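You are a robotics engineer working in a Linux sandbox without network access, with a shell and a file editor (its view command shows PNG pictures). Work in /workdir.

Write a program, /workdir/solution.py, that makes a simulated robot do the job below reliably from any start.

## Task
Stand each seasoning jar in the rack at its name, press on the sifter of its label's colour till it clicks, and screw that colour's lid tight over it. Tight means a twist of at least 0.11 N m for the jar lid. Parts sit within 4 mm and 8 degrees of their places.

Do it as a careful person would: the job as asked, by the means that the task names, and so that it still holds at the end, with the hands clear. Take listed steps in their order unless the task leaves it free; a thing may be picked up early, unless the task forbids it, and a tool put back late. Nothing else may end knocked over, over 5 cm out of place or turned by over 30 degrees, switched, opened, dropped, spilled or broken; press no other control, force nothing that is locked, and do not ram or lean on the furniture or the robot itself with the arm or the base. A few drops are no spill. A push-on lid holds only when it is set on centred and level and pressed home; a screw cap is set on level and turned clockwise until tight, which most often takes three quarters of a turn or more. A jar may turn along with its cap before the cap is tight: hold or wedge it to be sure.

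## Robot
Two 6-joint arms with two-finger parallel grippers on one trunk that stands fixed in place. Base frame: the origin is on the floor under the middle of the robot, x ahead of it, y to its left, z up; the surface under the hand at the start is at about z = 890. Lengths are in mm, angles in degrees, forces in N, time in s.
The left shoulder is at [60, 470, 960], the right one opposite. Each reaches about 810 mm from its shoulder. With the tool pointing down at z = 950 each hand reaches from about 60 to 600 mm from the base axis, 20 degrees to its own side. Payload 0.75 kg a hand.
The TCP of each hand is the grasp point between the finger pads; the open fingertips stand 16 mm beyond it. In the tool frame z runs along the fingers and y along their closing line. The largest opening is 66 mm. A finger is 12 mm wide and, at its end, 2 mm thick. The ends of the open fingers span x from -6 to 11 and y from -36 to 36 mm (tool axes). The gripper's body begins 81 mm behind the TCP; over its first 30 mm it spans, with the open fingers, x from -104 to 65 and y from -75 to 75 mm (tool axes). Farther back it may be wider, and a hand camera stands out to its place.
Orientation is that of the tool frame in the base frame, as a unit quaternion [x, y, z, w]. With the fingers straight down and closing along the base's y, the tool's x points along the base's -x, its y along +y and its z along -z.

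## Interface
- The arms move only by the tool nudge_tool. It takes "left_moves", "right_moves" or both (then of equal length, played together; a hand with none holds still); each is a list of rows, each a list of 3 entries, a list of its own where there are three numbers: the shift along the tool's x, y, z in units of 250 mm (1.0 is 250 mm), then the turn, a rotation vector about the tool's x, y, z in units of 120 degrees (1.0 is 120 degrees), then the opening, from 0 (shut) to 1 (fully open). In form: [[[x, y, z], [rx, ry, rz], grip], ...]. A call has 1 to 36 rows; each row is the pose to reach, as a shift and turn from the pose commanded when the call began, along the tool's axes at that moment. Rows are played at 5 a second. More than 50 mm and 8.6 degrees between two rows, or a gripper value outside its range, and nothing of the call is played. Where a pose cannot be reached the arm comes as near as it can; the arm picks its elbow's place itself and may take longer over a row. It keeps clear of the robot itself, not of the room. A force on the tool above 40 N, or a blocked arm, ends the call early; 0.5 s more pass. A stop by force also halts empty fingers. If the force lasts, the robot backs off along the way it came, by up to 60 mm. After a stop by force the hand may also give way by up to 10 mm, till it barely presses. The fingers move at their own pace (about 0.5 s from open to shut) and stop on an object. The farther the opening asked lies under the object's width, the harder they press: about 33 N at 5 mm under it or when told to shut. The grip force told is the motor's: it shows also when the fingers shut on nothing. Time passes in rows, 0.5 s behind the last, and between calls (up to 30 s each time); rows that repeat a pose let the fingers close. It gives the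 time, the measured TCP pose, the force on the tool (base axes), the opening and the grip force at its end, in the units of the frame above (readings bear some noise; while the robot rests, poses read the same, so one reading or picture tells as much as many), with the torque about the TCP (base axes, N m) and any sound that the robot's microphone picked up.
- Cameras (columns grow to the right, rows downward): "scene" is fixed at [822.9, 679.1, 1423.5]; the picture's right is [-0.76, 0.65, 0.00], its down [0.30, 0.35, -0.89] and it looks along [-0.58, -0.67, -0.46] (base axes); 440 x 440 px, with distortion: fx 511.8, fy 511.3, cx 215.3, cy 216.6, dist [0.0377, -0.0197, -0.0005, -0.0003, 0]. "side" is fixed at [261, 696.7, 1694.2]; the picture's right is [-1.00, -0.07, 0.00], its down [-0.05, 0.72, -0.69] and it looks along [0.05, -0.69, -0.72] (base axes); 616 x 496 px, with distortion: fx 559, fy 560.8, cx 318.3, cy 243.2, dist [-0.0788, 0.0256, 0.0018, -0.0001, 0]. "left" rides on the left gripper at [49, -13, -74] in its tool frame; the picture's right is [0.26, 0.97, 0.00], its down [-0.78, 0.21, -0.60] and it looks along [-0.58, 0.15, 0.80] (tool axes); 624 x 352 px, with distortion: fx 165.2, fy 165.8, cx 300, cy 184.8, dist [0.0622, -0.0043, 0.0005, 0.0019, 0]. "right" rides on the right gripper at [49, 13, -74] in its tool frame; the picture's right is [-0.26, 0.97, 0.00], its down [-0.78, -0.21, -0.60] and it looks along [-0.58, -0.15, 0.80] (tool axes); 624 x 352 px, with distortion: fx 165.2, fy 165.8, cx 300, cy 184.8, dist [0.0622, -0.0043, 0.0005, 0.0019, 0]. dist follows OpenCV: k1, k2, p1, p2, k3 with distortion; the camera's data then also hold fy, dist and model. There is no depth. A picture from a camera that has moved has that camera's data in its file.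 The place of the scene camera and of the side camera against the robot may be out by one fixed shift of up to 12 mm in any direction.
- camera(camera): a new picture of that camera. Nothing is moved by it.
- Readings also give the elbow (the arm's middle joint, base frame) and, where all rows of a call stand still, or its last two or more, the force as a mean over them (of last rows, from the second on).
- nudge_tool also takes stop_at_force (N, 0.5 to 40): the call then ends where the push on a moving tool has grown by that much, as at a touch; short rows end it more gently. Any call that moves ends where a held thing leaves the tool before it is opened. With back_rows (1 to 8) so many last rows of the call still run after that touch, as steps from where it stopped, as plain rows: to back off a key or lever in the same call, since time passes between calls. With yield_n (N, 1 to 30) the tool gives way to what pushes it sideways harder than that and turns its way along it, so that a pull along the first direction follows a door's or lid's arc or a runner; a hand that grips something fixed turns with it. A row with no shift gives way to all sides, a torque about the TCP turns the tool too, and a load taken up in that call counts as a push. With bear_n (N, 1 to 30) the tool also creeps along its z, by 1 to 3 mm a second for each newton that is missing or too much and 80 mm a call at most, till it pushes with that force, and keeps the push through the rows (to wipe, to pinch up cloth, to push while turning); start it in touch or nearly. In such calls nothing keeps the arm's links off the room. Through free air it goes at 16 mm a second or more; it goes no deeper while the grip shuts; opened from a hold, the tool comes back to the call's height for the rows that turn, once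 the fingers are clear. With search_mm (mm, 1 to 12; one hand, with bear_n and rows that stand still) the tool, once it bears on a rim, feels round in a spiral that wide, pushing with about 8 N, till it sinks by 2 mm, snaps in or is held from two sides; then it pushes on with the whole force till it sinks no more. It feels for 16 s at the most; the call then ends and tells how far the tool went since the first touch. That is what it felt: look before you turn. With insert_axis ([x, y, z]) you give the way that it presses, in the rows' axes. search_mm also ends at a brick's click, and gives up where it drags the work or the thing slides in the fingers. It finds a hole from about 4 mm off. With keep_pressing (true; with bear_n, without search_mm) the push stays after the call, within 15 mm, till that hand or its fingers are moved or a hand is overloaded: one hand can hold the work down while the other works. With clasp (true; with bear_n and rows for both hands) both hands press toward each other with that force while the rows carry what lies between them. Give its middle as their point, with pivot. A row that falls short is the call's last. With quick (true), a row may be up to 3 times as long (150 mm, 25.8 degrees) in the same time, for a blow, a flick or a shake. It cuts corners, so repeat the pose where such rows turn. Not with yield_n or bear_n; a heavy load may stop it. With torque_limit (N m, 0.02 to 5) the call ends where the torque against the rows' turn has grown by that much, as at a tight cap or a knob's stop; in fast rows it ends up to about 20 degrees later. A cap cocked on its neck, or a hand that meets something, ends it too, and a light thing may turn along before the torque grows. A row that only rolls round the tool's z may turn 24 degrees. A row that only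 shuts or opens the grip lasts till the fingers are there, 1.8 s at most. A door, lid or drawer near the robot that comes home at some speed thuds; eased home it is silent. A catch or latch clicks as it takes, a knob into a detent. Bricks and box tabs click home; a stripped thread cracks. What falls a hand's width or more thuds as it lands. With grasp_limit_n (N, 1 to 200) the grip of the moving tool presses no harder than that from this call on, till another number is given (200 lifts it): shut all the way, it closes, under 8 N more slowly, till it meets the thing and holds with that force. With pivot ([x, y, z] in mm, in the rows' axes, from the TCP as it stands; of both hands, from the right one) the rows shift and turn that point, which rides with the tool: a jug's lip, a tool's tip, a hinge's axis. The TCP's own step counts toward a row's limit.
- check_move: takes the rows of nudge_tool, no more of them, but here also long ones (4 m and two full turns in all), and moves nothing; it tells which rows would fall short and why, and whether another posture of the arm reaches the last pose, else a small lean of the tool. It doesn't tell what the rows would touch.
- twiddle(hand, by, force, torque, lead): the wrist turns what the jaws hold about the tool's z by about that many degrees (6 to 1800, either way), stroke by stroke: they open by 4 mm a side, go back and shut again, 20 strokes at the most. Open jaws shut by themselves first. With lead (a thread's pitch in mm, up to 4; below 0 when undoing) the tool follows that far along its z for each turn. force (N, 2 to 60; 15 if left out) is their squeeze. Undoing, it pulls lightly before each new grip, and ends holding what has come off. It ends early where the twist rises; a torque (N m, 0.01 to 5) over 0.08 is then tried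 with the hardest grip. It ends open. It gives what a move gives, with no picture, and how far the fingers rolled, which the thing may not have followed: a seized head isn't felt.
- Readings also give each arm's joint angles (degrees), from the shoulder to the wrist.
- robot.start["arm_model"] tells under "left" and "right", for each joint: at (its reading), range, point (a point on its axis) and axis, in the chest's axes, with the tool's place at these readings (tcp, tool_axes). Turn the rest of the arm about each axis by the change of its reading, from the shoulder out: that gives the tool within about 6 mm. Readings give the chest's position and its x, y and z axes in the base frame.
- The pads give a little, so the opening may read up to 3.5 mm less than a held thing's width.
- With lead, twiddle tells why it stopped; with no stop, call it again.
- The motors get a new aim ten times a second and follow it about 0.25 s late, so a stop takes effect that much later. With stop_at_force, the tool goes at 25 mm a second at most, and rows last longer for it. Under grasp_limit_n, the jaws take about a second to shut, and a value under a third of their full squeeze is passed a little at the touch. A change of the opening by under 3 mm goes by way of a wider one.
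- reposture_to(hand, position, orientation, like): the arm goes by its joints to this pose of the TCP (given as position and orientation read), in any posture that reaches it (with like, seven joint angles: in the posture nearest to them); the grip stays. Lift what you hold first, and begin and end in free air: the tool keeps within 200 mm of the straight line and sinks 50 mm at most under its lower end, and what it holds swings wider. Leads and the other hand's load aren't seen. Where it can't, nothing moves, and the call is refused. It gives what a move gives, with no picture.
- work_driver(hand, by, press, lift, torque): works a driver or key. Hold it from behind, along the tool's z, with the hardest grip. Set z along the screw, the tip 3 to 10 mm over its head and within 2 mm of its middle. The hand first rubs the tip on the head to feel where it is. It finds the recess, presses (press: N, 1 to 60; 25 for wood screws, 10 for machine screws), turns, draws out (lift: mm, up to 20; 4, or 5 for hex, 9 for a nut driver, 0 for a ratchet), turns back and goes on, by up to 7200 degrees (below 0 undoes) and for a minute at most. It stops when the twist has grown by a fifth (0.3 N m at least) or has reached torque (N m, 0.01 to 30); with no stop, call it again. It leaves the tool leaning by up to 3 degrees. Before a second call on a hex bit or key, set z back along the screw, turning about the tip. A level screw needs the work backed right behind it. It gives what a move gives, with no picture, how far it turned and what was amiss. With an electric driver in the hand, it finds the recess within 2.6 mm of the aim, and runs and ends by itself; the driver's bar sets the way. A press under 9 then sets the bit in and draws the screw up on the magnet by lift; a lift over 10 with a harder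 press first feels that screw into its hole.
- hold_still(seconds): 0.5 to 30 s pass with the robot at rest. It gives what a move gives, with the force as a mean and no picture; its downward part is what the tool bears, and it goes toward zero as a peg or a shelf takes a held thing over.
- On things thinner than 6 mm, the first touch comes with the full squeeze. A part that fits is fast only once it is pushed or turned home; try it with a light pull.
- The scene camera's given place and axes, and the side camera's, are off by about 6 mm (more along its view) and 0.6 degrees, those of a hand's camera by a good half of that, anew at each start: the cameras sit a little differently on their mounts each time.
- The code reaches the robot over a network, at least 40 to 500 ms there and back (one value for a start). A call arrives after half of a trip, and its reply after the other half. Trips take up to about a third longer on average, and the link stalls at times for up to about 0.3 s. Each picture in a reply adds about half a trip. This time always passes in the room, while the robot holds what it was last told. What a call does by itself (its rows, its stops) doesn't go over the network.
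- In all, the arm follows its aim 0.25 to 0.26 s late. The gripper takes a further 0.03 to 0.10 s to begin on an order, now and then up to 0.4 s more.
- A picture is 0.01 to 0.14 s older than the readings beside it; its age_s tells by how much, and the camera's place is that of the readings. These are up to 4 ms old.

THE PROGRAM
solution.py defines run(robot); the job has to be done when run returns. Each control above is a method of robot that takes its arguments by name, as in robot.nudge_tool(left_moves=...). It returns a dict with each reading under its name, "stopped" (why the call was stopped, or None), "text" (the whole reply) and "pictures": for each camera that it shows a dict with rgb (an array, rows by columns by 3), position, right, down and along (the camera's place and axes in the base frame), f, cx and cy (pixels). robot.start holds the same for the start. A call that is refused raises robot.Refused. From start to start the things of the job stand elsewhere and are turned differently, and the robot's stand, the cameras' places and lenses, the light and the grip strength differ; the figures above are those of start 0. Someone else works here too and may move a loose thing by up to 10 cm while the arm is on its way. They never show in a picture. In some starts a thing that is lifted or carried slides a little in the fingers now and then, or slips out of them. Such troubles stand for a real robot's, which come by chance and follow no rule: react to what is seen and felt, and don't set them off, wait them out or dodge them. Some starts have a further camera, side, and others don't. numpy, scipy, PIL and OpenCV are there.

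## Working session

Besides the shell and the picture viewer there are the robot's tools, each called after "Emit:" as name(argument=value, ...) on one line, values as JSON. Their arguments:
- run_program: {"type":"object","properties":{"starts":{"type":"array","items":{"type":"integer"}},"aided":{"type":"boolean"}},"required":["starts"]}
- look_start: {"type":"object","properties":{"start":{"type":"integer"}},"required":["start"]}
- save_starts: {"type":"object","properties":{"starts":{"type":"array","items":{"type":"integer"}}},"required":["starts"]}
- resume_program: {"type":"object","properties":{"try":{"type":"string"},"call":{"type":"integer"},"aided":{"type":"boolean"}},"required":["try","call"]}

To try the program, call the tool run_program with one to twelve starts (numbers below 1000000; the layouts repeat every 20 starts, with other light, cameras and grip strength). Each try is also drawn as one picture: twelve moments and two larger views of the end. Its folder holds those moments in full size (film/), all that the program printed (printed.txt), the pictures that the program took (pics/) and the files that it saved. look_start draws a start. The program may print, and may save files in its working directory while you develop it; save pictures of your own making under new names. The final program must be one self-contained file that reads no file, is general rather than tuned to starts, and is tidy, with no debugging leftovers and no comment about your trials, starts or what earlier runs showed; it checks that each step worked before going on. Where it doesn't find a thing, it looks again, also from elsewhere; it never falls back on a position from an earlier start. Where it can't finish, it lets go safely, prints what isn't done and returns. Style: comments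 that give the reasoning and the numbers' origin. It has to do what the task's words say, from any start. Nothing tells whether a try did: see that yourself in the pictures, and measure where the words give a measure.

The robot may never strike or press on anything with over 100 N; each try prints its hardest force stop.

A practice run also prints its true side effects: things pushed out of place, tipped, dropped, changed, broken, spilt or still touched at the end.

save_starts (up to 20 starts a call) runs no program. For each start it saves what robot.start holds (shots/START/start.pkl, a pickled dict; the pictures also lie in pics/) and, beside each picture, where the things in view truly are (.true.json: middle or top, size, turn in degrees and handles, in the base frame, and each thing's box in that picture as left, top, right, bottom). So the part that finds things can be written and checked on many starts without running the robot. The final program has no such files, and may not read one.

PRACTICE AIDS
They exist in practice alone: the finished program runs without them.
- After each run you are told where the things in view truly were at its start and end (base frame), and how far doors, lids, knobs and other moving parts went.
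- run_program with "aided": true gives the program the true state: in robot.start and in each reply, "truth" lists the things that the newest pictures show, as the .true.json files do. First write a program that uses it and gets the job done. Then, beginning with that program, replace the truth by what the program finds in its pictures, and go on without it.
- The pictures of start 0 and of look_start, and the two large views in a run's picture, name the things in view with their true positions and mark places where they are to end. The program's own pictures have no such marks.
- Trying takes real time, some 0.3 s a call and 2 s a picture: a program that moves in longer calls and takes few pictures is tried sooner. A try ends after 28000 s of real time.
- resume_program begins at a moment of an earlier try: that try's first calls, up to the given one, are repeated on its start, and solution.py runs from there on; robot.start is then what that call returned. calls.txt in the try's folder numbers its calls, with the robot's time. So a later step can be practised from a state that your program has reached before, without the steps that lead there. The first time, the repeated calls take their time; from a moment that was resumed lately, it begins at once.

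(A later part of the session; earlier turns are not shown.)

```bash
cd /workdir && cat src/e_*.py src/f_*.py src/g_*.py
```

```text
# -------------------------------------------------------------------------------------- arms

OPEN = 66.0  # the largest opening
REACH = 596.0  # shoulder to wrist; the elbow is straight at 606
# The joints' springs (N mm per radian), and how exactly each comes to rest on a small step.
STIFFNESS = np.array([43, 265, 227, 10.4, 37.1, 10.4]) * 1000
SCATTER = np.array([0.12, 0.25, 0.25, 0.15, 0.2, 0.15]) * DEG


def give(q):
    """How far each joint sags below its aim, and the half width of its friction's dead band.

    Both were measured by comparing aims and readings.  Shoulder and elbow bear the part of the
    arm's weight that the motors don't make up for, and their friction grows with it.
    """
    frames = links(q)
    down = np.cross(frames[1][:3, 1], (0, 0, 1))  # a lever along this turns the joints downward
    elbow = down @ (1.48 * frames[2][:3, 2] + 1.5 * frames[6][:3, 2] - 1.62 * frames[6][:3, 0])
    shoulder = elbow + 3.57 * down @ frames[1][:3, 2]
    sag = -np.array([0, shoulder, elbow, 0, 0, 0]) * 1000 / STIFFNESS
    band = [0.22, 0.14 + 0.096 * abs(shoulder), 0.14 + 0.118 * abs(elbow), 0.16, 0.16, 0.28]
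    return sag, np.array(band) * DEG


def read_pose(reply, side):
    T = pose(at=reply[side + "_position"])
    T[:3, :3] = Rotation.from_quat(reply[side + "_orientation"]).as_matrix()
    return T


def read_joints(reply, side):
    """The six joint angles.  They come rounded to 0.1 degrees; the TCP's reading refines them."""
    q = np.delete(reply[side + "_joint angles"], 2) * DEG  # the third of the seven is a dummy
    if side == "left":
        q *= (-1, 1, 1, -1, 1, -1)  # that arm counts its rolls the other way round
    told, now = pose(at=-SHOULDER[side]) @ read_pose(reply, side), links(q)[-1]
    scale = 1 / spreads(0.1, 0.05)
    J = scale[:, None] * adjoint(pose(at=-now[:3, 3])) @ screws(q)
    miss = scale * difference(now, told)
    return q + np.linalg.solve(J.T @ J + np.eye(6) / (0.03 * DEG) ** 2, J.T @ miss)


def blend(a, b, share):
    """The pose that share of the way from a to b."""
    T = pose(turn_of(b @ inv(a)) * share) @ a
    T[:3, 3] = a[:3, 3] + (b[:3, 3] - a[:3, 3]) * share
    return T


def raised(T, by):
    return pose(at=(0, 0, by)) @ T


def apart(a, b):
    """How far two poses lie apart; a turn counts as in the rows' limit, 8.6 degrees as 50 mm."""
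    return max(np.linalg.norm(b[:3, 3] - a[:3, 3]), np.linalg.norm(turn_of(b @ inv(a))) * 333)


class Trouble(Exception):
    """A step went otherwise than planned."""


class Arm:
    """One arm, moved by where its hand truly is.  Sag and friction are allowed for by joint."""

    def __init__(self, robot, side, scene):
        self.robot, self.side, self.scene = robot, side, scene
        # The errors to expect: 2 to 6 degrees at the hand and some 4 mm in the camera's mount,
        # by the task; the hand's own frame takes the encoders' rounding, anew after each move.
        self.base = scene.add(Frame(None, pose(at=SHOULDER[side])), spreads(4, (0.4, 0.4, 0)))
        self.joints = scene.add(Joints(self.base), np.full(6, 3 * DEG))
        self.tool = scene.add(Frame(self.joints), np.zeros(6))
        mount = inv(read_pose(robot.start, side)) @ View(robot.start["pictures"][side]).pose
        self.camera = scene.add(Frame(self.tool, mount), spreads(4, 0.35))
        self.fingers = Fingers(self.tool)
        self.opening, self.load, self.heard, self.calibrated = OPEN, None, "", False
        self.take(robot.start)
        self.aim = self.joints.read + give(self.joints.read)[0]

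    def take(self, reply):
        """Take over the readings of a reply."""
        before = self.tool.world()
        self.joints.read = read_joints(reply, self.side)
        self.joints.correct(np.zeros(6))
        self.fingers.open_to(reply[self.side + "_finger_gap"])
        self.scene.put(self.tool, self.joints, np.eye(4), spreads(0.25, 0.06))
        # The errors change a little with posture, the more the farther the arm has gone.
        gone = np.linalg.norm((self.tool.world() - before)[:3] * (150, 150, 150, 1))
        self.scene.loosen(self.joints, np.full(6, 0.003 * np.sqrt(gone) * DEG))
        self.reply = reply
        self.heard += str(reply.get("heard") or "")

    def picture(self):
        """A new view from the hand's camera, placed by the filter."""
        view = View(self.robot.camera(camera=self.side)["pictures"][self.side])
        view.pose = self.camera.world()
        return view

    def stretch(self, T):
        """The distance from shoulder to wrist with the TCP at T."""
        return np.linalg.norm(T[:3, 3] - HAND * T[:3, 2] - self.base.local[:3, 3])

    def bearing(self, at):
        return np.arctan2(*(at[:2] - SHOULDER[self.side][:2])[::-1])

    def within_reach(self, T):
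        """T, drawn level toward the shoulder as far as the arm's length demands."""
        wrist = T[:3, 3] - HAND * T[:3, 2] - self.base.local[:3, 3]
        spare = np.sqrt((REACH + 3) ** 2 - wrist[2] ** 2) / np.hypot(*wrist[:2]) - 1
        return pose(at=np.append(wrist[:2] * min(spare, 0), 0)) @ T

    def readings_for(self, T):
        local = inv(self.base.local) @ self.within_reach(T) @ inv(self.tool.local)
        return joints_for(local) - self.joints.error

    def wind_up(self):
        """How far each joint's aim pulls on it now."""
        return self.aim - self.joints.read - give(self.joints.read)[0]

    def play(self, aims, opening=None, free=True, **options):
        """Send the joints' aims as rows.  Free: the hand touches nothing at the end."""
        self.opening = self.opening if opening is None else opening
        steps = [q for a, b in zip([self.aim] + aims, aims)
                 for q in np.linspace(a, b, 2 + int(apart(links(a)[-1], links(b)[-1]) / 45))[1:]]
        for first in range(0, len(steps), 36):
            some, start = steps[first:first + 36], inv(links(self.aim)[-1])
            rows = [[(T[:3, 3] / 250).tolist(), (turn_of(T) / DEG / 120).tolist(), self.opening / OPEN]
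                    for T in (start @ links(q)[-1] for q in some)]
            self.take(self.robot.nudge_tool(**{self.side + "_moves": rows}, **options))
            self.aim = some[-1]
            if self.reply["stopped"]:
                break
        if free or self.reply["stopped"]:
            # A free joint rests within its dead band, so any more is an error of the reckoning.
            # A stop leaves the joints about as slack.
            pull, band = self.wind_up(), give(self.joints.read)[1]
            self.aim = self.aim - pull + np.clip(pull, -band, band)
        if self.load and not self.holds(self.load):
            raise Trouble(f"the {self.load} left the fingers")
        if self.reply["stopped"] and "torque_limit" not in options:
            raise Trouble(f"the {self.side} arm was stopped: {self.reply['stopped']}")

    def holds(self, part):
        """The opening may read 3.5 mm under a held thing's width, by the task."""
        return -5 < self.fingers.gap - 2 * part.radius < 4

    def aims_along(self, poses, push=0.0):
        """Aims that lead through the poses, pressing down with a force (N) at the TCP."""
        q, pull, aims = self.joints.read, self.wind_up(), []
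        for T, force in zip(poses, np.broadcast_to(push, len(poses))):
            q, before = self.readings_for(T), q
            sag, band = give(q)
            pull = np.clip(pull + 4 * (q - before), -band, band)
            aims.append(q + sag + pull + self.pressing(T, force))
        return aims

    def pressing(self, T, force):
        """What the joints' aims must lead by, to press straight down at T."""
        wrench = np.array([0, 0, -force, *np.cross(T[:3, 3], (0, 0, -force))])
        return self.joints.motion().T @ wrench / STIFFNESS

    def go(self, *way, pace=32.0, opening=None, free=True):
        """Go straight from pose to pose, easing in and out, by at most pace mm a row."""
        poses = []
        for a, b in zip((self.tool.world(),) + way, way):
            count = int(1.5 * apart(a, b) / pace + 0.9)
            poses += [blend(a, b, s * s * (3 - 2 * s)) for s in np.arange(1, count + 1) / max(count, 1)]
        self.play(self.aims_along(poses + [way[-1]]), opening, free)

    def grip(self, opening, free=True, **options):
        """Move the fingers alone."""
        self.play([self.aim] * 2, opening, free, **options)

    def step(self, change):
        """Aims that turn some joints by small angles and leave the others as they are.

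        The light joints jump once they break loose, so their aims lead by less than the band.
        """
        q = self.joints.read + change
        sag, band = give(q)
        lead = np.sign(change) * band * (1, 1, 0.5, 0.5, 0.3, 0.7)
        aim = q + sag + np.where(change != 0, lead, self.wind_up())
        count = 1 + int(np.abs(aim - self.aim).max() / (0.7 * DEG))
        return list(np.linspace(self.aim, aim, count + 1)[1:]) + [aim]

    def settle(self, body, goal, tolerance):
        """Bring the hand, or what it holds, to a pose within tolerances along the goal's axes.

        Each joint that moves stops a little off, so each try moves only the set of joints that
        is likely to leave the least error.  Returns that error, in tolerances.
        """
        for attempt in range(7):
            now = body.world()
            scale = np.kron(np.eye(2), goal[:3, :3].T) / tolerance[:, None]
            miss = scale @ difference(now, goal)
            J = scale @ adjoint(pose(at=-now[:3, 3])) @ self.joints.motion()
            if np.abs(miss).max() < 1 or attempt == 6:
                return np.abs(miss).max()
            options = []
            for used in itertools.product((0, 1), repeat=6):
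                # The damping keeps the steps short where the arm is nearly straight.
                K = J * used
                change = np.linalg.solve(K.T @ K + np.eye(6) / (4 * DEG) ** 2, K.T @ miss) * used
                if any(used):
                    options.append((np.sum((miss - J @ change) ** 2) + np.sum((K * SCATTER) ** 2), change))
            self.play(self.step(min(options, key=lambda option: option[0])[1]))

    def shoulder_arc(self, T, rise):
        """T turned about the shoulder's level axis until it is higher by rise (mm).

        The counter is about as high as the shoulder, so this one joint moves the hand nearly
        straight up and down, while friction holds all that the other five have lined up.
        """
        out = T[:3, 3] - self.base.local[:3, 3]
        axis = np.cross(out, (0, 0, 1)) / np.hypot(*out[:2])
        hub = self.base.local[:3, 3]
        return pose(axis * rise / np.hypot(*out[:2]), hub) @ pose(at=-hub) @ T

    def dip(self, by, onward=False):
        """Lower the hand by the shoulder alone.

        A first dip has to take up the friction, and so ends some 2 mm off.  An onward one finds
        the joint wound up and is exact; where it meets something, it presses by under 1 N a mm.
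        """
        lever = np.hypot(*(self.tool.world()[:2, 3] - self.base.local[:2, 3]))
        change = np.array([0, by / lever, 0, 0, 0, 0])
        if onward:
            shares = np.append(np.linspace(0, 1, 2 + int(by / 5))[1:], 1)
            self.play([self.aim + share * change for share in shares], free=False)
        else:
            self.play(self.step(change))
# ----------------------------------------------------------------------------------- looking

# Where the left hand looks from (TCP, heading and lean in degrees); the right one mirrors it.
# Together the views cover the counter within reach, from above all that stands there, and
# their postures differ enough to show each joint's error.  The first ones span the middle.
STATIONS = [((360, 130, 1120), -20, 25), ((440, 130, 1110), -15, 25), ((400, 60, 1060), -70, 30),
            ((290, 130, 1080), -20, 10), ((280, 300, 1080), -20, 10), ((350, 340, 1090), -10, 15),
            ((420, 340, 1090), -10, 20), ((490, 320, 1080), -10, 30)]
PARKED = ((300, 380, 1080), -20, 10)  # clear of the other arm's work
CRUISE = 1005.0  # the lowest TCP on a way: a hand passes over crockery, a jar over the rack
CHANCE, SURE = 0.35, 0.3  # the share of its edges that a wrong fit finds; the belief to act on


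def station(side, at, heading, lean):
    sign = 1 if side == "left" else -1
    return tool_pose(np.multiply(at, (1, sign, 1)), sign * heading * DEG, lean * DEG)


class Bench:
    """The two arms, and what their cameras have shown of the things on the counter."""

    def __init__(self, robot):
        self.scene = Scene()
        self.arms = [Arm(robot, side, self.scene) for side in SHOULDER]
        self.rack, self.parts = None, {}  # parts by kind and colour
        self.ground = []  # places where things have stood, so that the counter lies between them

    def things(self, but=None):
        return [thing for thing in [self.rack, *self.parts.values()] if thing and thing is not but]

    def travel(self, arm, goal, opening=None):
        """Go to a pose, as low as the things between allow: a slipping load then falls least."""
        for other in self.arms:
            if other is not arm:
                self.park(other)
        points = arm.fingers.points(max(arm.opening, opening or 0))
        if arm.load:
            points = np.vstack([points, carry(arm.load.local, arm.load.foot)])
        start = arm.tool.world()
        for height in np.arange(CRUISE, CRUISE + 120, 8):
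            a, b = (raised(T, max(0, height - T[2, 3])) for T in (start, goal))
            way = [arm.within_reach(blend(a, b, s)) for s in np.linspace(0, 1, 30)]
            if room(np.array([carry(T, points) for T in way]), self.things(arm.load)).min() > 13:
                break
        arm.go(a, b, goal, opening=opening)

    def park(self, arm):
        now, goal = arm.tool.world(), station(arm.side, *PARKED)
        if apart(now, goal) > 80:
            arm.go(raised(now, max(0, goal[2, 3] - now[2, 3])), goal)

    def look(self, arm):
        """Take a picture, correct all that it shows, and seek what is missing in it."""
        view = arm.picture()
        if arm.opening > 0:
            self.scene.update(view, arm.camera, [arm.fingers], [])
        if not (arm.calibrated and self.rack.belief):
            self.find_rack(arm, view)
        if not arm.calibrated:
            return
        near = [thing for thing in self.things() if thing.in_sight > np.linalg.norm(
            carry(thing.world(), np.array([0, 0, thing.height / 2])) - view.pose[:3, 3])]
        for thing in self.things():
            thing.seen = thing.shown = 0.0
        self.scene.update(view, arm.camera, near, self.things() + [arm.fingers])
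        for thing in near:
            gone = thing.shown > 0.6 and thing.seen < 0.2
            thing.belief = 0 if gone else np.clip(thing.belief + thing.shown * (thing.seen - CHANCE), 0, 1)
        self.discover(arm, view)

    def find_rack(self, arm, view):
        """The rack lies level on the counter, so one view of it also places the camera."""
        fits = rack_candidates(view, self.held_by(self.rack) + [arm.fingers])
        score, found = max(fits, key=lambda fit: fit[0], default=(0, None))
        if score < 0.55:  # the plates alone, with the pockets on the wrong side, score about half
            return
        there = found.world()
        if not self.rack:
            self.rack = self.scene.add(found, np.zeros(6))
        if not self.rack.belief:
            self.scene.put(self.rack, None, standing(there[:3, 3], yaw_of(there)),
                           spreads((50, 50, 0), (0, 0, 10)))
        self.scene.sighted(self.rack, arm.camera, there, spreads(2, (2, 1, 0.7)))
        view.pose, arm.calibrated, self.rack.belief = arm.camera.world(), True, SURE

    def held_by(self, thing):
        return [part for part in self.parts.values() if thing and part.parent is thing]

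    def outdoes(self, key, score):
        """Whether a fit of this score says more about a part than all earlier pictures."""
        part = self.parts.get(key)
        return score - CHANCE > 0.1 + (0 if not part else np.inf if part.parent else part.belief)

    def discover(self, arm, view):
        """Seek the parts that are still unknown, in doubt, or gone from their places."""
        sure = [thing for thing in self.things() if thing.belief >= SURE or thing.parent]
        fits = [fit for key in itertools.product((Jar, Sifter, Lid), HUES)
                if self.parts.get(key) not in sure
                for fit in candidates(view, *key, sure + [arm.fingers])]
        for score, found in sorted(fits, key=lambda fit: -fit[0]):
            key, there = (type(found), found.colour), found.world()
            free = room(carry(there, np.array([[0, 0, 5.0]])), sure, 30.0) > found.radius - 4
            if free and self.outdoes(key, score):
                if key not in self.parts:
                    self.parts[key] = self.scene.add(found, np.zeros(6))
                part, turn = self.parts[key], 20 if key[0] is Jar else 0
                self.scene.put(part, None, there, spreads((20, 20, 0), (0, 0, turn)))
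                self.scene.sighted(part, arm.camera, there, spreads((2, 2, 50), (90, 90, 4)))
                part.belief = score - CHANCE
                sure.append(part)

    def look_from(self, arm, T):
        self.travel(arm, T, OPEN)
        self.look(arm)

    def look_at(self, at, turn):
        """Look at a place from the nearer arm, so that it shows ahead of the fingers."""
        arm = min(self.arms, key=lambda arm: np.linalg.norm(at - SHOULDER[arm.side]))
        heading = arm.bearing(at) + turn * DEG
        self.look_from(arm, tool_pose((at[0] - 60 * np.cos(heading), at[1] - 60 * np.sin(heading),
                                       COUNTER + 180), heading, 25 * DEG))

    def sweep(self):
        """Look from each station in turn; the caller stops when it has seen enough."""
        for arm in self.arms:
            for place in STATIONS:
                yield self.look_from(arm, station(arm.side, *place))

    def survey(self):
        """Look over the whole counter.  Only the rack calibrates an arm, so it must be found."""
        for _ in range(2):
            list(self.sweep())
            if all(arm.calibrated for arm in self.arms):
                self.ground = [thing.world()[:2, 3] for thing in self.things() if thing.belief >= SURE]
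                return
        raise Trouble("the rack was not found")

    def locate(self, find):
        """The thing that find() gives, once it is surely where it is thought to be."""
        for number, _ in enumerate(itertools.chain([None], self.sweep())):
            thing = find()
            if thing and (thing.belief or not number):
                for turn in (0, 45, -45):
                    if thing.belief < SURE:
                        self.look_at(thing.world()[:3, 3], turn)
                if thing.belief >= SURE:
                    return thing
        raise Trouble("it was not found")
# ---------------------------------------------------------------------------------- planning

PINCH = (4, 0, 10)  # where the pads take a part, in the tool frame: near their tips
LEANS, HEADINGS = np.arange(0, 56, 5) * DEG, np.arange(72) * 5 * DEG
# The hand's poses round a point that it pinches, by lean and heading.
GRIPS = np.array([[tool_pose((0, 0, 0), heading, lean) @ inv(pose(at=PINCH)) for heading in HEADINGS]
                  for lean in LEANS])


def cramped(space):
    """The cost of passing things closely; the hand's place is good to some 3 mm."""
    return np.where(space > 3, ((12 - space).clip(0) / 4) ** 2, np.inf)


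class Planner(Bench):
    """Chooses arm and grip.  Neither arm spans the counter, unless its hand leans far out."""

    veer = 0.0  # the hand's favoured turn against the arm; a step that failed tries another

    def postures(self, arm, part, at, lift):
        """By lean and heading, with the part at a pose: the arm's stretch when it has lifted
        the part, the hand's turn against the arm, and the room that the open hand has."""
        poses = raised(at, part.pinch) @ GRIPS
        wrist = poses[..., :3, 3] - HAND * poses[..., :3, 2] + (0, 0, lift) - arm.base.local[:3, 3]
        stretch = np.linalg.norm(wrist, axis=-1)
        turn = wrap(yaw_of(at) + HEADINGS - arm.bearing(at[:3, 3]))
        possible = (stretch < REACH) & (np.abs(turn) < 80 * DEG)
        hand = arm.fingers.points(part.opening)
        points = hand @ poses[possible][:, :3, :3].transpose(0, 2, 1) + poses[possible][:, None, :3, 3]
        others = [thing for thing in self.things(part) if thing.parent is None
                  or np.linalg.norm((thing.world() - at)[:2, 3]) > 10]  # not what it goes onto
        space = np.zeros(possible.shape)
        space[possible] = np.minimum(room(points, others),
                                     points[:, hand[:, 2] < -40, 2].min(1) - COUNTER)
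        return stretch, turn, space

    def strain(self, arm, part, at):
        """A nearly straight arm is hard to steer, and a folded one comes near its own base."""
        stretch, turn, space = self.postures(arm, part, at, 25)
        return ((np.maximum(stretch - 565, 280 - stretch).clip(0) / 15) ** 2
                + ((turn - self.veer) / (45 * DEG)) ** 2 + cramped(space))

    def leg(self, arm, part, start, goal):
        """The best way for an arm to carry a part: its cost, the grip, and the part's turn."""
        # A lean of 25 degrees keeps the hand off the tall things behind, and the view open.
        cost = (self.strain(arm, part, start)[:, :, None] + self.strain(arm, part, goal)[:, None]
                + ((LEANS / DEG - 25)[:, None, None] / 10) ** 2)
        turns = HEADINGS - HEADINGS[:, None]
        if isinstance(part, Jar):  # it is square
            cost[:, np.abs(wrap(turns, np.pi / 2)) > DEG] = np.inf
        lean, i, j = np.unravel_index(cost.argmin(), cost.shape)
        return cost.min(), raised(GRIPS[lean, i], part.pinch), pose((0, 0, turns[i, j]))

    def free_spots(self, part, arms):
        """Poses to put a part down in, with their costs, the best for these arms first.

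        They lie among the places where parts have stood, and not behind the rack's middle,
        since the kitchen's other things stand there.
        """
        ground = np.array(self.ground)
        grid = np.array(list(itertools.product(*(np.arange(a - 10, b, 8) for a, b in
                                                 zip(ground.min(0), ground.max(0))))))
        edges = ConvexHull(ground).equations
        grid = grid[((grid @ edges[:, :2].T + edges[:, 2]).max(1) < 10)
                    & (grid[:, 0] < self.rack.world()[0, 3] - 20)]
        yaws = yaw_of(self.rack.world()) + np.array([0, 30, 60] if isinstance(part, Jar) else [0]) * DEG
        spots = np.array([standing(at, yaw) for at in grid for yaw in yaws])
        feet = np.array([carry(spot, part.foot) for spot in spots])
        tight = cramped(room(feet, self.things(part)) - 4)
        far = np.max([np.linalg.norm(spots[:, :3, 3] - SHOULDER[arm.side], axis=1) for arm in arms], 0)
        order = np.argsort(tight + ((far - 560).clip(0) / 60) ** 2)
        return [(tight[k], spots[k]) for k in order if tight[k] < np.inf]

    def plan(self, part, goal):
        """Arm, grip, turn, and a spot on the counter if the part has to change hands there."""
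        start, ways = part.world(), []
        for arm in self.arms:
            cost, grip, turn = self.leg(arm, part, start, goal)
            ways.append((cost, arm, grip, turn, None))
        if min(way[0] for way in ways) > 6:
            first, second = (min(self.arms, key=lambda arm: arm.stretch(T)) for T in (start, goal))
            for tight, spot in self.free_spots(part, (first, second))[:36:3]:
                cost, grip, turn = self.leg(first, part, start, spot)
                cost += 4 + tight + self.leg(second, part, spot, goal)[0]
                ways.append((cost, first, grip, turn, spot))
        cost, *way = min(ways, key=lambda way: way[0])
        if cost == np.inf:
            raise Trouble(f"no hand can take the {part} to its place")
        return way

    def plan_strokes(self, lid):
        """Arm, grip at the start of a stroke, and the stroke's angle, for the fewest strokes."""
        ways, sink = [], lid.local[2, 3] - LID_HOME
        for arm in self.arms:
            at = pose((0, 0, arm.bearing(lid.world()[:3, 3])), lid.world()[:3, 3])
            stretch, _, space = self.postures(arm, lid, raised(at, -sink), sink)
            for lean, fine in enumerate((stretch < REACH - 8) & (space > 5)):
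                # Up to 13 steps, 65 degrees, to either side of the arm's own direction.
                ahead, behind = (np.argmin(np.append(fine[side * np.arange(14)], False)) - 1
                                 for side in (1, -1))
                if ahead + behind >= 6:
                    ways.append((144 / (ahead + behind) + LEANS[lean] / (12 * DEG), arm,
                                 inv(lid.world()) @ raised(at, lid.pinch) @ GRIPS[lean, ahead],
                                 HEADINGS[ahead + behind]))
        if not ways:
            raise Trouble(f"no hand can turn the {lid}")
        return min(ways, key=lambda way: way[0])[1:]
```

```bash
cd /workdir && cat src/h_*.py; cat dev/ed.py dev/rec.py dev/trace.py
```

```text
# --------------------------------------------------------------------------------------- job

HOVER = 45.0  # above a grip, the whole part shows ahead of the fingers
RISE = 7.0  # a load is lined up this far over a rim, more than the joints' steps scatter
# Heights over the jar's underside, measured in pictures: the underside of a sifter that has
# clicked, and that of a lid where it meets the thread and where it is tight.
SIFTER_HOME, THREAD_START, LID_HOME = 70.4, 65.5, 58.5
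PITCH = 3.4  # the lid sinks by this in a turn
# The twist at which a stroke stops: the 0.11 N m asked, and nearly as much again since the
# motors' friction blurs the reading.  A grip of 24 N bears it, and still lets the lid find
# its own axis between the pads.
TWIST, LID_GRIP = 0.2, 24


def swung(T, axis, angle):
    """T turned about the upright line through a point."""
    return pose((0, 0, angle), axis) @ pose(at=-axis) @ T


class Job(Planner):
    def part(self, kind, colour):
        return self.locate(lambda: self.parts.get((kind, colour)))

    def check(self, arm, part, doubt):
        """Look whether a part is where it is thought to be, give or take a doubt."""
        for spread in (doubt, spreads(4.5, 6) * (doubt > 0)):
            self.scene.loosen(part, spread)
            self.look(arm)
            if part.seen > CHANCE:
                return
        part.belief = 0
        raise Trouble(f"the {part} is not where it was thought to be")

    def approach(self, arm, part, grip):
        """Bring the open fingers round a part.  Someone may move it while they are on the way."""
        planned, square = part.world(), isinstance(part, Jar)
        hover = raised(planned @ grip, HOVER)
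        if square:  # from straight above, its labels would show edge-on
            hover = pose(at=25 * np.cross((0, 0, 1), hover[:3, 1])) @ hover
        self.travel(arm, hover, part.opening)
        for height, tolerance in ((HOVER, 4), (0, 1.5)):
            self.check(arm, part, spreads((1.5, 1.5, 0), (0, 0, 2 * square)))
            moved = inv(planned) @ part.world()
            if np.linalg.norm(moved[:3, 3]) > 12 or abs(yaw_of(moved)) > 15 * DEG:
                raise Trouble(f"the {part} has been moved")
            goal = arm.within_reach(raised(part.world() @ grip, height))
            if apart(arm.tool.world(), goal) > 15:
                arm.go(goal, pace=15)
            arm.settle(arm.tool, goal, spreads(tolerance, tolerance))
            if height:
                arm.go(part.world() @ grip, pace=15)

    def pick(self, arm, part, grip):
        self.approach(arm, part, grip)
        arm.grip(0, grasp_limit_n=200)
        if not arm.holds(part):
            part.belief = 0
            raise Trouble(f"the fingers missed the {part}")
        self.scene.put(part, arm.tool, inv(arm.tool.world()) @ part.world(), np.zeros(6))
        arm.load, arm.heard = part, ""
        arm.go(raised(arm.tool.world(), 20), pace=15)
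        self.check(arm, part, spreads(2, 3))

    def release(self, arm, parent, local, doubt):
        """Open the fingers and leave upward; the part now rests at this pose."""
        part, arm.load = arm.load, None
        self.scene.put(part, parent, local, doubt)
        arm.play(arm.aims_along([arm.tool.world()] * 2), free=False)  # else the hand springs off
        arm.grip(part.opening)
        arm.go(raised(arm.tool.world(), 35), pace=15)

    def lower(self, arm, height):
        """Let the load down until its underside is at this height, and a little beyond."""
        for _ in range(3):
            left = arm.load.world()[2, 3] - height
            if left > 0.8:
                arm.go(raised(arm.tool.world(), -left - 1), pace=8, free=False)
        self.check(arm, arm.load, spreads(1, 1.5))
        return arm.load.world()[2, 3] - height < 3

    def set_down(self, arm, spot):
        part = arm.load
        self.travel(arm, raised(spot, 15) @ inv(part.local))
        self.check(arm, part, spreads(2, 3))
        arm.settle(part, raised(spot, 12), spreads(4, 2.5))
        self.lower(arm, COUNTER)
        now, turn = part.world(), 2 * isinstance(part, Jar)
        self.release(arm, None, standing(now[:3, 3], yaw_of(now)), spreads((3, 3, 0), (0, 0, turn)))
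        self.look(arm)

    def fetch(self, part, goal):
        """Take a part in the hand that reaches goal(); gives that arm and the turned goal."""
        for _ in range(3):
            arm, grip, turn, spot = self.plan(self.locate(lambda: part), goal())
            self.pick(arm, part, grip)
            if spot is None:
                return arm, lambda: goal() @ turn
            self.set_down(arm, spot @ turn)
        raise Trouble(f"the {part} did not get within reach")

    def line_up(self, arm, goal, rise):
        """Hold the load so that a dip by rise brings it to goal(); tells whether that worked."""
        part = arm.load
        arm.go(arm.shoulder_arc(goal(), rise) @ inv(part.local), pace=10)
        # A jar has 1.4 mm and 3 degrees of play in its pocket, and the caps no more on the jar.
        tolerance = spreads((0.5, 0.5, 2.5), (1.2, 1.2, 0.8 if isinstance(part, Jar) else 5))
        for slack in (1.4, 1.6, 1.8, 2):
            arm.settle(part, arm.shoulder_arc(goal(), rise), tolerance)
            self.check(arm, part, spreads(0.3, 0.5))
            miss = difference(part.world(), arm.shoulder_arc(goal(), rise))
            if np.abs(miss / tolerance).max() < slack:
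                return True
        return False

    def put_in(self, arm, goal, onto, rim, depth):
        """Dip the load into or over a thing, whose rim it meets at this height above goal().

        It is sent on by depth below the rim, and is in once it has gone half of that.  A miss
        only rests it on the rim.  The pictures are least sure along the arm, so later tries
        aim a little short and a little beyond.
        """
        def aim():
            return pose(at=shift * outward) @ goal()

        def over_rim():
            return (part.world() - goal())[2, 3] - rim

        part, outward = arm.load, pose((0, 0, arm.bearing(goal()[:3, 3])))[:3, 0]
        self.travel(arm, raised(goal(), rim + RISE + 12) @ inv(part.local))
        self.check(arm, part, spreads(2, 3))
        if max(onto.seen, self.rack.seen) < CHANCE:
            self.rack.belief = 0
            raise Trouble(f"the {onto} is not where it was thought to be")
        for shift in (0, 0, 1.2, -1.2, 0, 2.2, -2.2):
            if not self.line_up(arm, aim, rim + RISE):
                continue
            arm.dip(max(1, over_rim() - 2.5))
            if np.hypot(*(part.world() - aim())[:2, 3]) > 1.6:  # another joint has slipped
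                continue
            arm.dip(over_rim() + depth, onward=True)
            self.check(arm, part, spreads(1, 1.5))
            if over_rim() < -depth / 2 or self.clicked(arm):
                return
        raise Trouble(f"the {part} does not fit the {onto}")

    def rack_jar(self, colour):
        jar, seat = self.part(Jar, colour), self.rack.seat(colour)
        self.locate(lambda: self.rack)
        arm, mouth = self.fetch(jar, lambda: raised(self.rack.world() @ seat, Rack.height - Rack.floor))
        self.put_in(arm, mouth, self.rack, 0, 8)
        if not self.lower(arm, COUNTER + Rack.floor):
            raise Trouble(f"the {jar} jams in its pocket")
        self.release(arm, self.rack, seat, spreads((0.8, 0.8, 0.2), (0.3, 0.3, 2)))
        self.confirm(arm, jar)

    def confirm(self, arm, part):
        """See that a part has stayed where it was let go."""
        self.look(arm)
        if part.shown > 0.2 and part.seen < 0.25:
            self.lose(part)
            raise Trouble(f"the {part} did not stay in its place")

    def lose(self, part):
        now = part.world()
        self.scene.put(part, None, standing(now[:3, 3], yaw_of(now)), spreads((3, 3, 0), 0))
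        part.belief = 0

    def clicked(self, arm):
        """Whether the sifter in the hand is fast: it snaps on, and pops when it comes off."""
        return isinstance(arm.load, Sifter) and arm.heard.rfind("snap") > arm.heard.rfind("pop")

    def leave_sifter(self, arm):
        sifter = arm.load
        self.release(arm, self.parts[Jar, sifter.colour], pose(at=(0, 0, SIFTER_HOME)),
                     spreads(0.3, (0.5, 0.5, 0)))
        self.confirm(arm, sifter)

    def press_sifter(self, colour):
        sifter, jar = self.part(Sifter, colour), self.parts[Jar, colour]
        if sifter.parent is jar:
            return
        self.locate(lambda: self.rack)
        arm, mouth = self.fetch(sifter, lambda: raised(jar.world(), Jar.height))
        self.put_in(arm, mouth, jar, 0, 6)
        resting = arm.aim
        for force in (4, 8, 12, 16):  # much more would slide the fingers down the sifter
            if not self.clicked(arm):
                arm.play([resting + arm.pressing(arm.tool.world(), force)] * 3, free=False)
        arm.play(list(np.linspace(arm.aim, resting, 3)), free=False)
        if not self.clicked(arm):
            raise Trouble(f"the {sifter} does not click")
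        self.leave_sifter(arm)

    def screw_lid(self, colour):
        lid, jar = self.parts.get((Lid, colour)), self.parts[Jar, colour]
        self.locate(lambda: self.rack)
        if not lid or lid.parent is not jar:
            lid = self.part(Lid, colour)
            self.set_lid(lid, jar)
        self.tighten(lid, jar)

    def set_lid(self, lid, jar):
        arm, thread = self.fetch(lid, lambda: raised(jar.world(), THREAD_START))
        rim = SIFTER_HOME + Sifter.height - THREAD_START
        self.put_in(arm, thread, jar, rim, rim + 1.5)
        if not self.lower(arm, thread()[2, 3]):
            raise Trouble(f"the {lid} does not reach the thread")
        self.release(arm, jar, pose(at=(0, 0, THREAD_START)), spreads((0.5, 0.5, 1.5), (1, 1, 0)))
        self.confirm(arm, lid)

    def tighten(self, lid, jar):
        """Turn the lid in strokes.  The square pocket keeps the jar from turning along."""
        arm, grip, stroke = self.plan_strokes(lid)
        self.approach(arm, lid, grip)
        stops = 0
        for _ in range(int(1200 * DEG / stroke) + 2):
            arm.grip(0, free=False, grasp_limit_n=LID_GRIP)
            if not arm.holds(lid):
                raise Trouble(f"the fingers missed the {lid}")
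            start, axis = arm.tool.world(), lid.world()[:3, 3]
            angles = np.linspace(0, stroke, int(stroke / (5 * DEG)) + 1)
            arm.play(arm.aims_along([raised(swung(start, axis, -a), -PITCH * a / (2 * np.pi))
                                     for a in angles[1:]], 2), free=False, torque_limit=TWIST)
            turned = yaw_of(start @ inv(arm.tool.world()))
            stops = stops + 1 if arm.reply["stopped"] else 0
            self.note_stroke(arm, lid, turned)
            arm.play(arm.aims_along([arm.tool.world()] * 2), free=False)
            arm.grip(lid.opening)
            lid.local[2, 3] = max(LID_HOME, lid.local[2, 3] - PITCH * turned / (2 * np.pi))
            if stops > 1 and turned < 30 * DEG and lid.local[2, 3] < LID_HOME + 1.5:
                return arm.go(raised(arm.tool.world(), 35), pace=15)
            home = lid.world() @ grip
            arm.play(arm.aims_along([swung(home, axis, -a) for a in
                                     np.linspace(turned, 0, int(abs(turned) / (7 * DEG)) + 2)] + [home]))
            self.check(arm, lid, spreads((0.2, 0.2, 0.5), 0))
            arm.settle(arm.tool, lid.world() @ grip, spreads(2, 2))
        raise Trouble(f"the {lid} does not come tight")

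    def note_stroke(self, arm, lid, turned):
        pass

    def put_aside(self, arm):
        """Set the load on a free spot, turned as suits the arm."""
        part, now = arm.load, arm.tool.world()
        for _, spot in self.free_spots(part, [arm]):
            for quarter in range(4):
                turned = spot @ pose((0, 0, quarter * np.pi / 2))
                T = turned @ inv(part.local)
                swing = yaw_of(T @ inv(now)) + arm.bearing(now[:3, 3]) - arm.bearing(T[:3, 3])
                if (abs(wrap(swing)) < 46 * DEG and arm.stretch(raised(T, 25)) < REACH - 20
                        and room(carry(T, arm.fingers.points(part.opening)), self.things(part)) > 8):
                    return self.set_down(arm, turned)
        raise Trouble(f"there is no room to put the {part} down")

    def free_hands(self):
        """After a trouble: put down what is still held, open, and rise clear."""
        for arm in self.arms:
            part = arm.load
            if self.clicked(arm):
                self.leave_sifter(arm)
            elif part and arm.holds(part):
                self.put_aside(arm)
            elif part:
                arm.load = None
                self.lose(part)
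            if arm.opening == 0:
                arm.grip(OPEN)
            if arm.tool.world()[2, 3] < CRUISE - 5:
                arm.go(raised(arm.tool.world(), CRUISE - arm.tool.world()[2, 3]), pace=15)

    def withdraw(self):
        for arm in self.arms:
            self.park(arm)

    def attempt(self, step, *arguments):
        """Try a step a few times, each time from free hands; tells whether it was done."""
        for veer in (0, 0, 40, -40, 0, 70, -70):
            self.veer = veer * DEG
            try:
                self.free_hands()
                step(*arguments)
                return True
            except (Trouble, self.arms[0].robot.Refused) as trouble:
                print(*step.__name__.split("_"), *arguments, "-", trouble)
        return False


def run(robot):
    job = Job(robot)
    if not job.attempt(job.survey):
        print("Not done: nothing was moved, since the rack was not found.")
        return
    seats = {colour: job.rack.world() @ job.rack.seat(colour) for colour in HUES}
    jars = [part.world() for part in job.parts.values() if isinstance(part, Jar)]
    # The pocket farthest from the jars is filled first, so that no jar need pass over another.
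    # The lids farthest from both arms come first, as the hand needs the most room there.
    far_first = sorted(HUES, key=lambda c: -sum(np.linalg.norm((seats[c] - T)[:3, 3]) for T in jars))
    inner_first = sorted(HUES, key=lambda c: -min(arm.stretch(seats[c]) for arm in job.arms))
    failed = set()
    for step, colours, lack in ((job.rack_jar, far_first, "is not in the rack"),
                                (job.press_sifter, far_first, "has no sifter"),
                                (job.screw_lid, inner_first, "has no tight lid")):
        for colour in colours:
            if colour not in failed and not job.attempt(step, colour):
                failed.add(colour)
                print(f"Not done: the {colour} jar {lack}; any later step on it is left out.")
    job.attempt(job.withdraw)

def sub(path,a,b):
    path='/workdir/src/'+path if '/' not in path else path
    s=open(path).read(); assert s.count(a)==1,(path,a[:60],s.count(a)); open(path,'w').write(s.replace(a,b))
def between(path,a,b,new):
    path='/workdir/src/'+path if '/' not in path else path
    s=open(path).read(); assert s.count(a)==1,(path,a,s.count(a)); i=s.index(a); j=s.index(b,i+1) if b else len(s); open(path,'w').write(s[:i]+new+s[j:])
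import pickle as _pk, time as _tm
np.set_printoptions(precision=2,suppress=True,linewidth=200)
RESUME=None
def _unpack(c):
    c=dict(c); c['pictures']={k:dict(p,rgb=cv2.imdecode(p['png'],1)) for k,p in c.get('pictures',{}).items()}; return c
class Rec:
    def __init__(s,r):
        s.r=r; s.wall={}; s.log=[]; s.old=[]; s.last_truth=None
        if RESUME:
            D=_pk.load(open('/workdir/runs/%s/log.pkl'%RESUME[0],'rb')); s.start=D['start']; s.old=D['log'][:RESUME[1]]
        else: s.start=r.start
        s.Refused=r.Refused; s.note(s.start)
    def note(s,r): s.last_truth=r.get('truth',s.last_truth)
    def __getattr__(s,name):
        def call(**kw):
            if len(s.log)<len(s.old):
                e=s.old[len(s.log)]; assert e[0]==name,(len(s.log),e[0],name); s.log.append(e); r=_unpack(e[2]); s.note(r)
                if len(s.log)==len(s.old): print('---- live')
                return r
            t0=_tm.time(); r=getattr(s.r,name)(**kw); s.note(r); s.wall[name]=s.wall.get(name,0)+np.array([1,_tm.time()-t0,len(kw.get('left_moves',kw.get('right_moves',[])))])
            c=dict(r); c['pictures']={k:dict({a:b for a,b in p.items() if a!='rgb'},png=cv2.imencode('.png',p['rgb'])[1]) for k,p in r.get('pictures',{}).items()}
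            s.log.append((name,kw,c)); return r
        return call
    def save(s,**kw): print('wall',s.wall); _pk.dump(dict(start=s.start,log=s.log,**kw),open('log.pkl','wb'))
NAMES={'chil':'red','sesa':'yellow','seaw':'green','sea ':'blue'}
def world(truth):
    T=[]; n={'jar lid':0,'jar sifter':0}
    for t in truth:
        if t['name']=='seasoning rack': T.append(Rack(list(HUES),standing(t['centre'],t['yaw']*DEG)))
        elif t['name'] in n:
            T.append((Lid if 'lid' in t['name'] else Sifter)(list(HUES)[n[t['name']]],standing(t['centre']))); n[t['name']]+=1
        elif t['name'].endswith(' jar'): T.append(Jar(NAMES[t['name'][:4]],standing(t['centre'],t['yaw']*DEG)))
    return T
def brief(T): return '(%.1f %.1f %.1f y%.1f t%.1f)'%(*T[:3,3],yaw_of(T)/DEG,tilt_of(T)/DEG)
_run=run; _TR=[]; _R=[None]
def _t(*a): _TR.append('%d '%len(_R[0].log)+' '.join(str(x) for x in a))
def _tru(t):
    if not _R[0].last_truth: return ''
    n={'Jar':{'red':'chilli','yellow':'sesame','green':'seaweed','blue':'sea salt','seasoning':''}[t.colour]+' jar','Lid':'jar lid','Sifter':'jar sifter','Rack':'seasoning rack'}[type(t).__name__]
    c=carry(t.world(),np.array([0,0,t.height/2])); L=[u for u in _R[0].last_truth if u['name']==n]
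    if not L: return '-'
    u=min(L,key=lambda u:np.linalg.norm(c-u['centre'])); return 'e-t %s z%s y%s t%s'%((c-u['centre']).round(1),u['centre'][2],u['yaw'],u.get('tilt'))
def _nm(x): return x.side if isinstance(x,Arm) else str(x) if isinstance(x,(Thing,str)) else ''
def _wrap(cls,name,before=None,after=None):
    f=getattr(cls,name)
    def g(s,*a,**k):
        if before: before(s,*a,**k)
        try: r=f(s,*a,**k)
        except Trouble as e:
            if name in('rack_jar','press_sifter','screw_lid','free_hands'): _t('!!TROUBLE',name,e); print(len(_R[0].log),end=' ')
            raise
        if after: after(s,r,*a,**k)
        return r
    g.__name__=name; setattr(cls,name,g)
for _n in ('rack_jar','press_sifter','screw_lid'):
    _wrap(Job,_n,lambda s,*a,_n=_n:_t('=====',_n,*a,'time',max(x.reply['time'] for x in s.arms)))
for _n in ('pick','set_down','release','put_in','put_aside','tighten','look_at','lose'):
    _wrap(Job,_n,lambda s,*a,_n=_n:_t('--',_n,*[_nm(x) for x in a]))
_wrap(Job,'free_hands')
_wrap(Job,'line_up',None,lambda s,r,a,g,rise:_t('lined',r,'off',(a.load.world()-g())[:3,3].round(1)))
_wrap(Job,'plan',None,lambda s,r,*a:_t('plan',r[0].side,'lean',round(180-tilt_of(r[1])/DEG),'turn',round(yaw_of(r[2])/DEG),'spot',None if r[3] is None else brief(r[3])))
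_wrap(Job,'plan_strokes',None,lambda s,r,*a:_t('strokes',r[0].side,'lean',round(180-tilt_of(r[1])/DEG),'stroke',round(r[2]/DEG)))
_wrap(Bench,'look',None,lambda s,r,a:_t('look',a.side[0],' '.join('%s%s%d/%d'%(t.colour[0],type(t).__name__[0],t.seen*10,t.shown*10) for t in s.things() if t.shown>.15),*(['|',brief(a.load.world()),_tru(a.load)] if a.load else [])))
_wrap(Job,'check',None,lambda s,r,a,p,d:a.load or _t('   at',brief(p.world()),_tru(p),'pinch',carry(inv(p.world())@a.tool.world(),np.array(PINCH,float)).round(1)))
_wrap(Job,'confirm',None,lambda s,r,a,p:_t('   placed',p.local[:3,3].round(1),brief(p.world()),_tru(p)))
_wrap(Arm,'settle',None,lambda s,r,*a:_t('settle %.1f'%r,'stretch %d'%s.stretch(s.tool.world())))
_wrap(Arm,'dip',None,lambda s,r,*a,**k:_t('dip %.1f'%a[0],brief(s.load.world()),_tru(s.load),'F',s.reply[s.side+'_ft_force']))
_wrap(Arm,'grip',None,lambda s,r,*a,**k:a[0]==0 and _t('shut',s.fingers.gap,s.reply[s.side+'_grasp_force']))
_wrap(Arm,'take',None,lambda s,r,p:(p.get('heard') or p.get('stopped')) and _t('*',p.get('heard'),p.get('stopped'),'gap',s.fingers.gap))
if hasattr(Job,'note_stroke'): Job.note_stroke=lambda s,a,lid,turned:_t('stroke %.0f'%(turned/DEG),'M',a.reply[a.side+'_moment'],'F',a.reply[a.side+'_ft_force'],'wind',(a.wind_up()/DEG).round(1),'z %.1f'%lid.local[2,3],_tru(lid),'rack',_tru(s.rack))
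def run(robot):
    r=_R[0]=robot if hasattr(robot,'old') and type(robot).__name__=='Replay' else Rec(robot); t0=_tm.process_time()
    try: _run(r)
    finally:
        print('cpu %d'%(_tm.process_time()-t0))
        if type(r).__name__!='Replay': open('trace.txt','w').write('\n'.join(_TR)+'\n'); r.save()
```

```bash
cd /workdir && cat dev/sv.py dev/rp.py dev/replay.py dev/ov3.py dev/b1.py dev/rr.py; ls runs/016_start127; cat runs/016_start127/printed.txt | head -40
```

```text
# survey benchmark: sv.py [-v] runs...
__name__='x'
exec(open('/workdir/dev/replay.py').read())
V='-v' in sys.argv; runs=[a for a in sys.argv[1:] if a!='-v']
_init=Arm.__init__; _cand=candidates
def tr(run):
    D=pickle.load(open('/workdir/runs/%s/log.pkl'%run,'rb')); k=int(run.split('start')[1])%20
    return {(type(t),t.colour):t for t in world(LAY[k])}
for run in runs:
    Arm.__init__=_init; r=Replay(run); T=tr(run); j=Job(r); t0=time.process_time(); first={}; best={}
    def candidates(view,kind,colour,*a):
        for sc,th in _cand(view,kind,colour,*a):
            e=np.linalg.norm((th.world()-T[kind,colour].world())[:2,3])
            if V and kind is Jar and e<45: print(r.n,th,'%.2f seen %.2f e %.0f yaw %.0f'%(sc,th.seen,e,wrap(yaw_of(th.world())-yaw_of(T[kind,colour].world()),np.pi/2)/DEG))
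            yield sc,th
    try:
        for n,_ in enumerate(j.sweep()):
            for a in j.arms:
                if a.calibrated: first.setdefault(a.side[0],n%8)
    except End: pass
    out=''
    if j.rack:
        G=T[Rack,'seasoning'].world()@inv(j.rack.world())
        for k,t in T.items():
            if k[0] is Rack: continue
            p=j.parts.get(k)
            if not p: out+=' MISSING %s'%t; continue
            e=np.linalg.norm((G@p.world()-t.world())[:2,3])
            if k[0] is Jar or e>5 or p.belief<.6: out+=' %s%s %.2f'%(k[1][0],k[0].__name__[0],p.belief)+(' ERR%.0f'%e if e>5 else '')
    print(run,first,'%.0fs'%(time.process_time()-t0),out)
# replay a run with its own solution.py; exec this, add hooks, then call go()
import sys,pickle; argv=sys.argv[1:]; RUN=argv[0]
exec(compile(open('/workdir/runs/%s/solution.py'%RUN).read(),'sol','exec'))
_s=open('/workdir/dev/core.py').read(); exec(_s[_s.index('def tcp'):])
_s=open('/workdir/dev/replay.py').read(); exec(_s[_s.index('class End'):])
r=Replay(RUN)
def go():
    try: run(r)
    except End: pass
exec(open('/workdir/dev/core.py').read())
class End(Exception): pass
class Replay:
    class Refused(Exception): pass
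    def __init__(s,run):
        D=pickle.load(open('/workdir/runs/%s/log.pkl'%run,'rb')); s.start=D['start']; s.old=D['log']; s.n=0; s.last_truth=s.start.get('truth'); s.log=[]; s.arms={}; s.last=None; s.slips=0
        _i=Arm.__init__
        def init(a,*x): _i(a,*x); s.arms[a.side]=a
        Arm.__init__=init
    def pop(s):
        if s.n>=len(s.old): raise End()
        e=s.old[s.n]; s.n+=1; s.log.append(e)
        c=dict(e[2]); c['pictures']={k:dict(p,rgb=cv2.imdecode(p['png'],1)) for k,p in c.get('pictures',{}).items()}
        s.last_truth=c.get('truth',s.last_truth)
        if e[0]!='camera': s.last=c
        return c
    def __getattr__(s,name):
        def call(**kw):
            if s.n>=len(s.old): raise End()
            while name=='camera' and s.old[s.n][0]!=name:
                k=s.old[s.n][1]; s.slips+=1; s.arms['left' if 'left_moves' in k else 'right'].take(s.pop())
                if s.n>=len(s.old): raise End()
            if s.old[s.n][0]!=name:
                s.slips+=1
                if s.slips>400: print('lost'); raise End()
                return dict(s.last,heard=None)
            if name=='camera' and s.old[s.n][1]['camera']!=kw['camera']: print('diverged',s.n); raise End()
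            return s.pop()
        return call
LAY=pickle.load(open('/workdir/dev/lay.pkl','rb'))
# overlay with the run's own code: ov3.py RUN n1,n2 [x0,y0,x1,y1] [zoom]
exec(open('/workdir/dev/rp.py').read())
want=[int(a) for a in argv[1].split(',')]; ims=[]; K=int(argv[3]) if len(argv)>3 else 2
_pic=Arm.picture
def pic(s): s.view=_pic(s); return s.view
Arm.picture=pic
_look=Bench.look
def look(s,a):
    _look(s,a); n=len(r.log)
    if n in want:
        raw=np.clip(a.view.rgb*200,0,255).astype(np.uint8)
        im=draw(a.view,raw,[t for t in s.things() if t.shown]+[a.fingers],s.things()+[a.fingers],K)
        if len(argv)>2: x0,y0,x1,y1=[K*int(x) for x in argv[2].split(',')]; im=im[y0:y1,x0:x1].copy()
        cv2.putText(im,str(n),(5,30),0,1,(0,255,255),2); ims.append(im)
    if n>=max(want): raise End()
Bench.look=look
go()
nc=2 if ims[0].shape[1]>560 else 3
while len(ims)%nc: ims.append(ims[0]*0)
M=np.vstack([np.hstack(ims[i:i+nc]) for i in range(0,len(ims),nc)])
if M.shape[1]>1700: M=cv2.resize(M,None,fx=1700/M.shape[1],fy=1700/M.shape[1],interpolation=cv2.INTER_AREA)
cv2.imwrite('/tmp/m_%s.png'%RUN[-3:],M)
__name__='x'
exec(open('/workdir/dev/core.py').read())
D=pickle.load(open('runs/%s/log.pkl'%sys.argv[1],'rb')); ims=[]
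for i in map(int,sys.argv[2].split(',')):
    for k,p in D['log'][i][2]['pictures'].items():
        v=View(dict(p,rgb=cv2.imdecode(p['png'],1)))
        im=np.clip(v.rgb*200,0,255).astype(np.uint8)[...,::-1].copy(); m=im//3
        for c,col in zip(HUES,[(0,0,255),(0,255,255),(0,255,0),(255,0,0)]):
            weak=(v.maps[c+' label']>-0.9)&(v.maps[c]>0.18); m[weak]=np.array(col)*.5
            m[(v.maps[c+' label']>-0.7)&(v.maps[c]>0.3)]=col
            for b in v.blobs(c): cv2.circle(m,tuple(b.round().astype(int).tolist()),1,(255,255,255),-1)
        ims.append(np.hstack([im,m])[:220])
cv2.imwrite('/tmp/m.png',cv2.resize(np.vstack(ims),None,fx=1.3,fy=1.3))
# offline replay of a logged run through the present code
import sys; argv=sys.argv[1:]
exec(open('/workdir/dev/replay.py').read()); _core_world=world
exec(open('/workdir/dev/rec.py').read()); exec(open('/workdir/dev/trace.py').read())
if __name__=='__main__':
    r=Replay(argv[0])
    try: run(r)
    except End: pass
    open('/tmp/trace.txt','w').write('\n'.join(_TR)+'\n')
calls.txt
film
film.png
log.pkl
pics
printed.txt
solution.py
trace.txt
100 rack jar green - it was not found
134 rack jar green - it was not found
168 rack jar green - it was not found
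202 rack jar green - it was not found
236 rack jar green - it was not found
270 rack jar green - it was not found
304 rack jar green - it was not found
Not done: the green jar is not in the rack; any later step on it is left out.
592 screw lid red - the red lid does not reach the thread
cpu 66
wall {'nudge_tool': array([ 553.  , 1947.76, 3855.  ]), 'camera': array([252.  , 509.14,   0.  ])}
```

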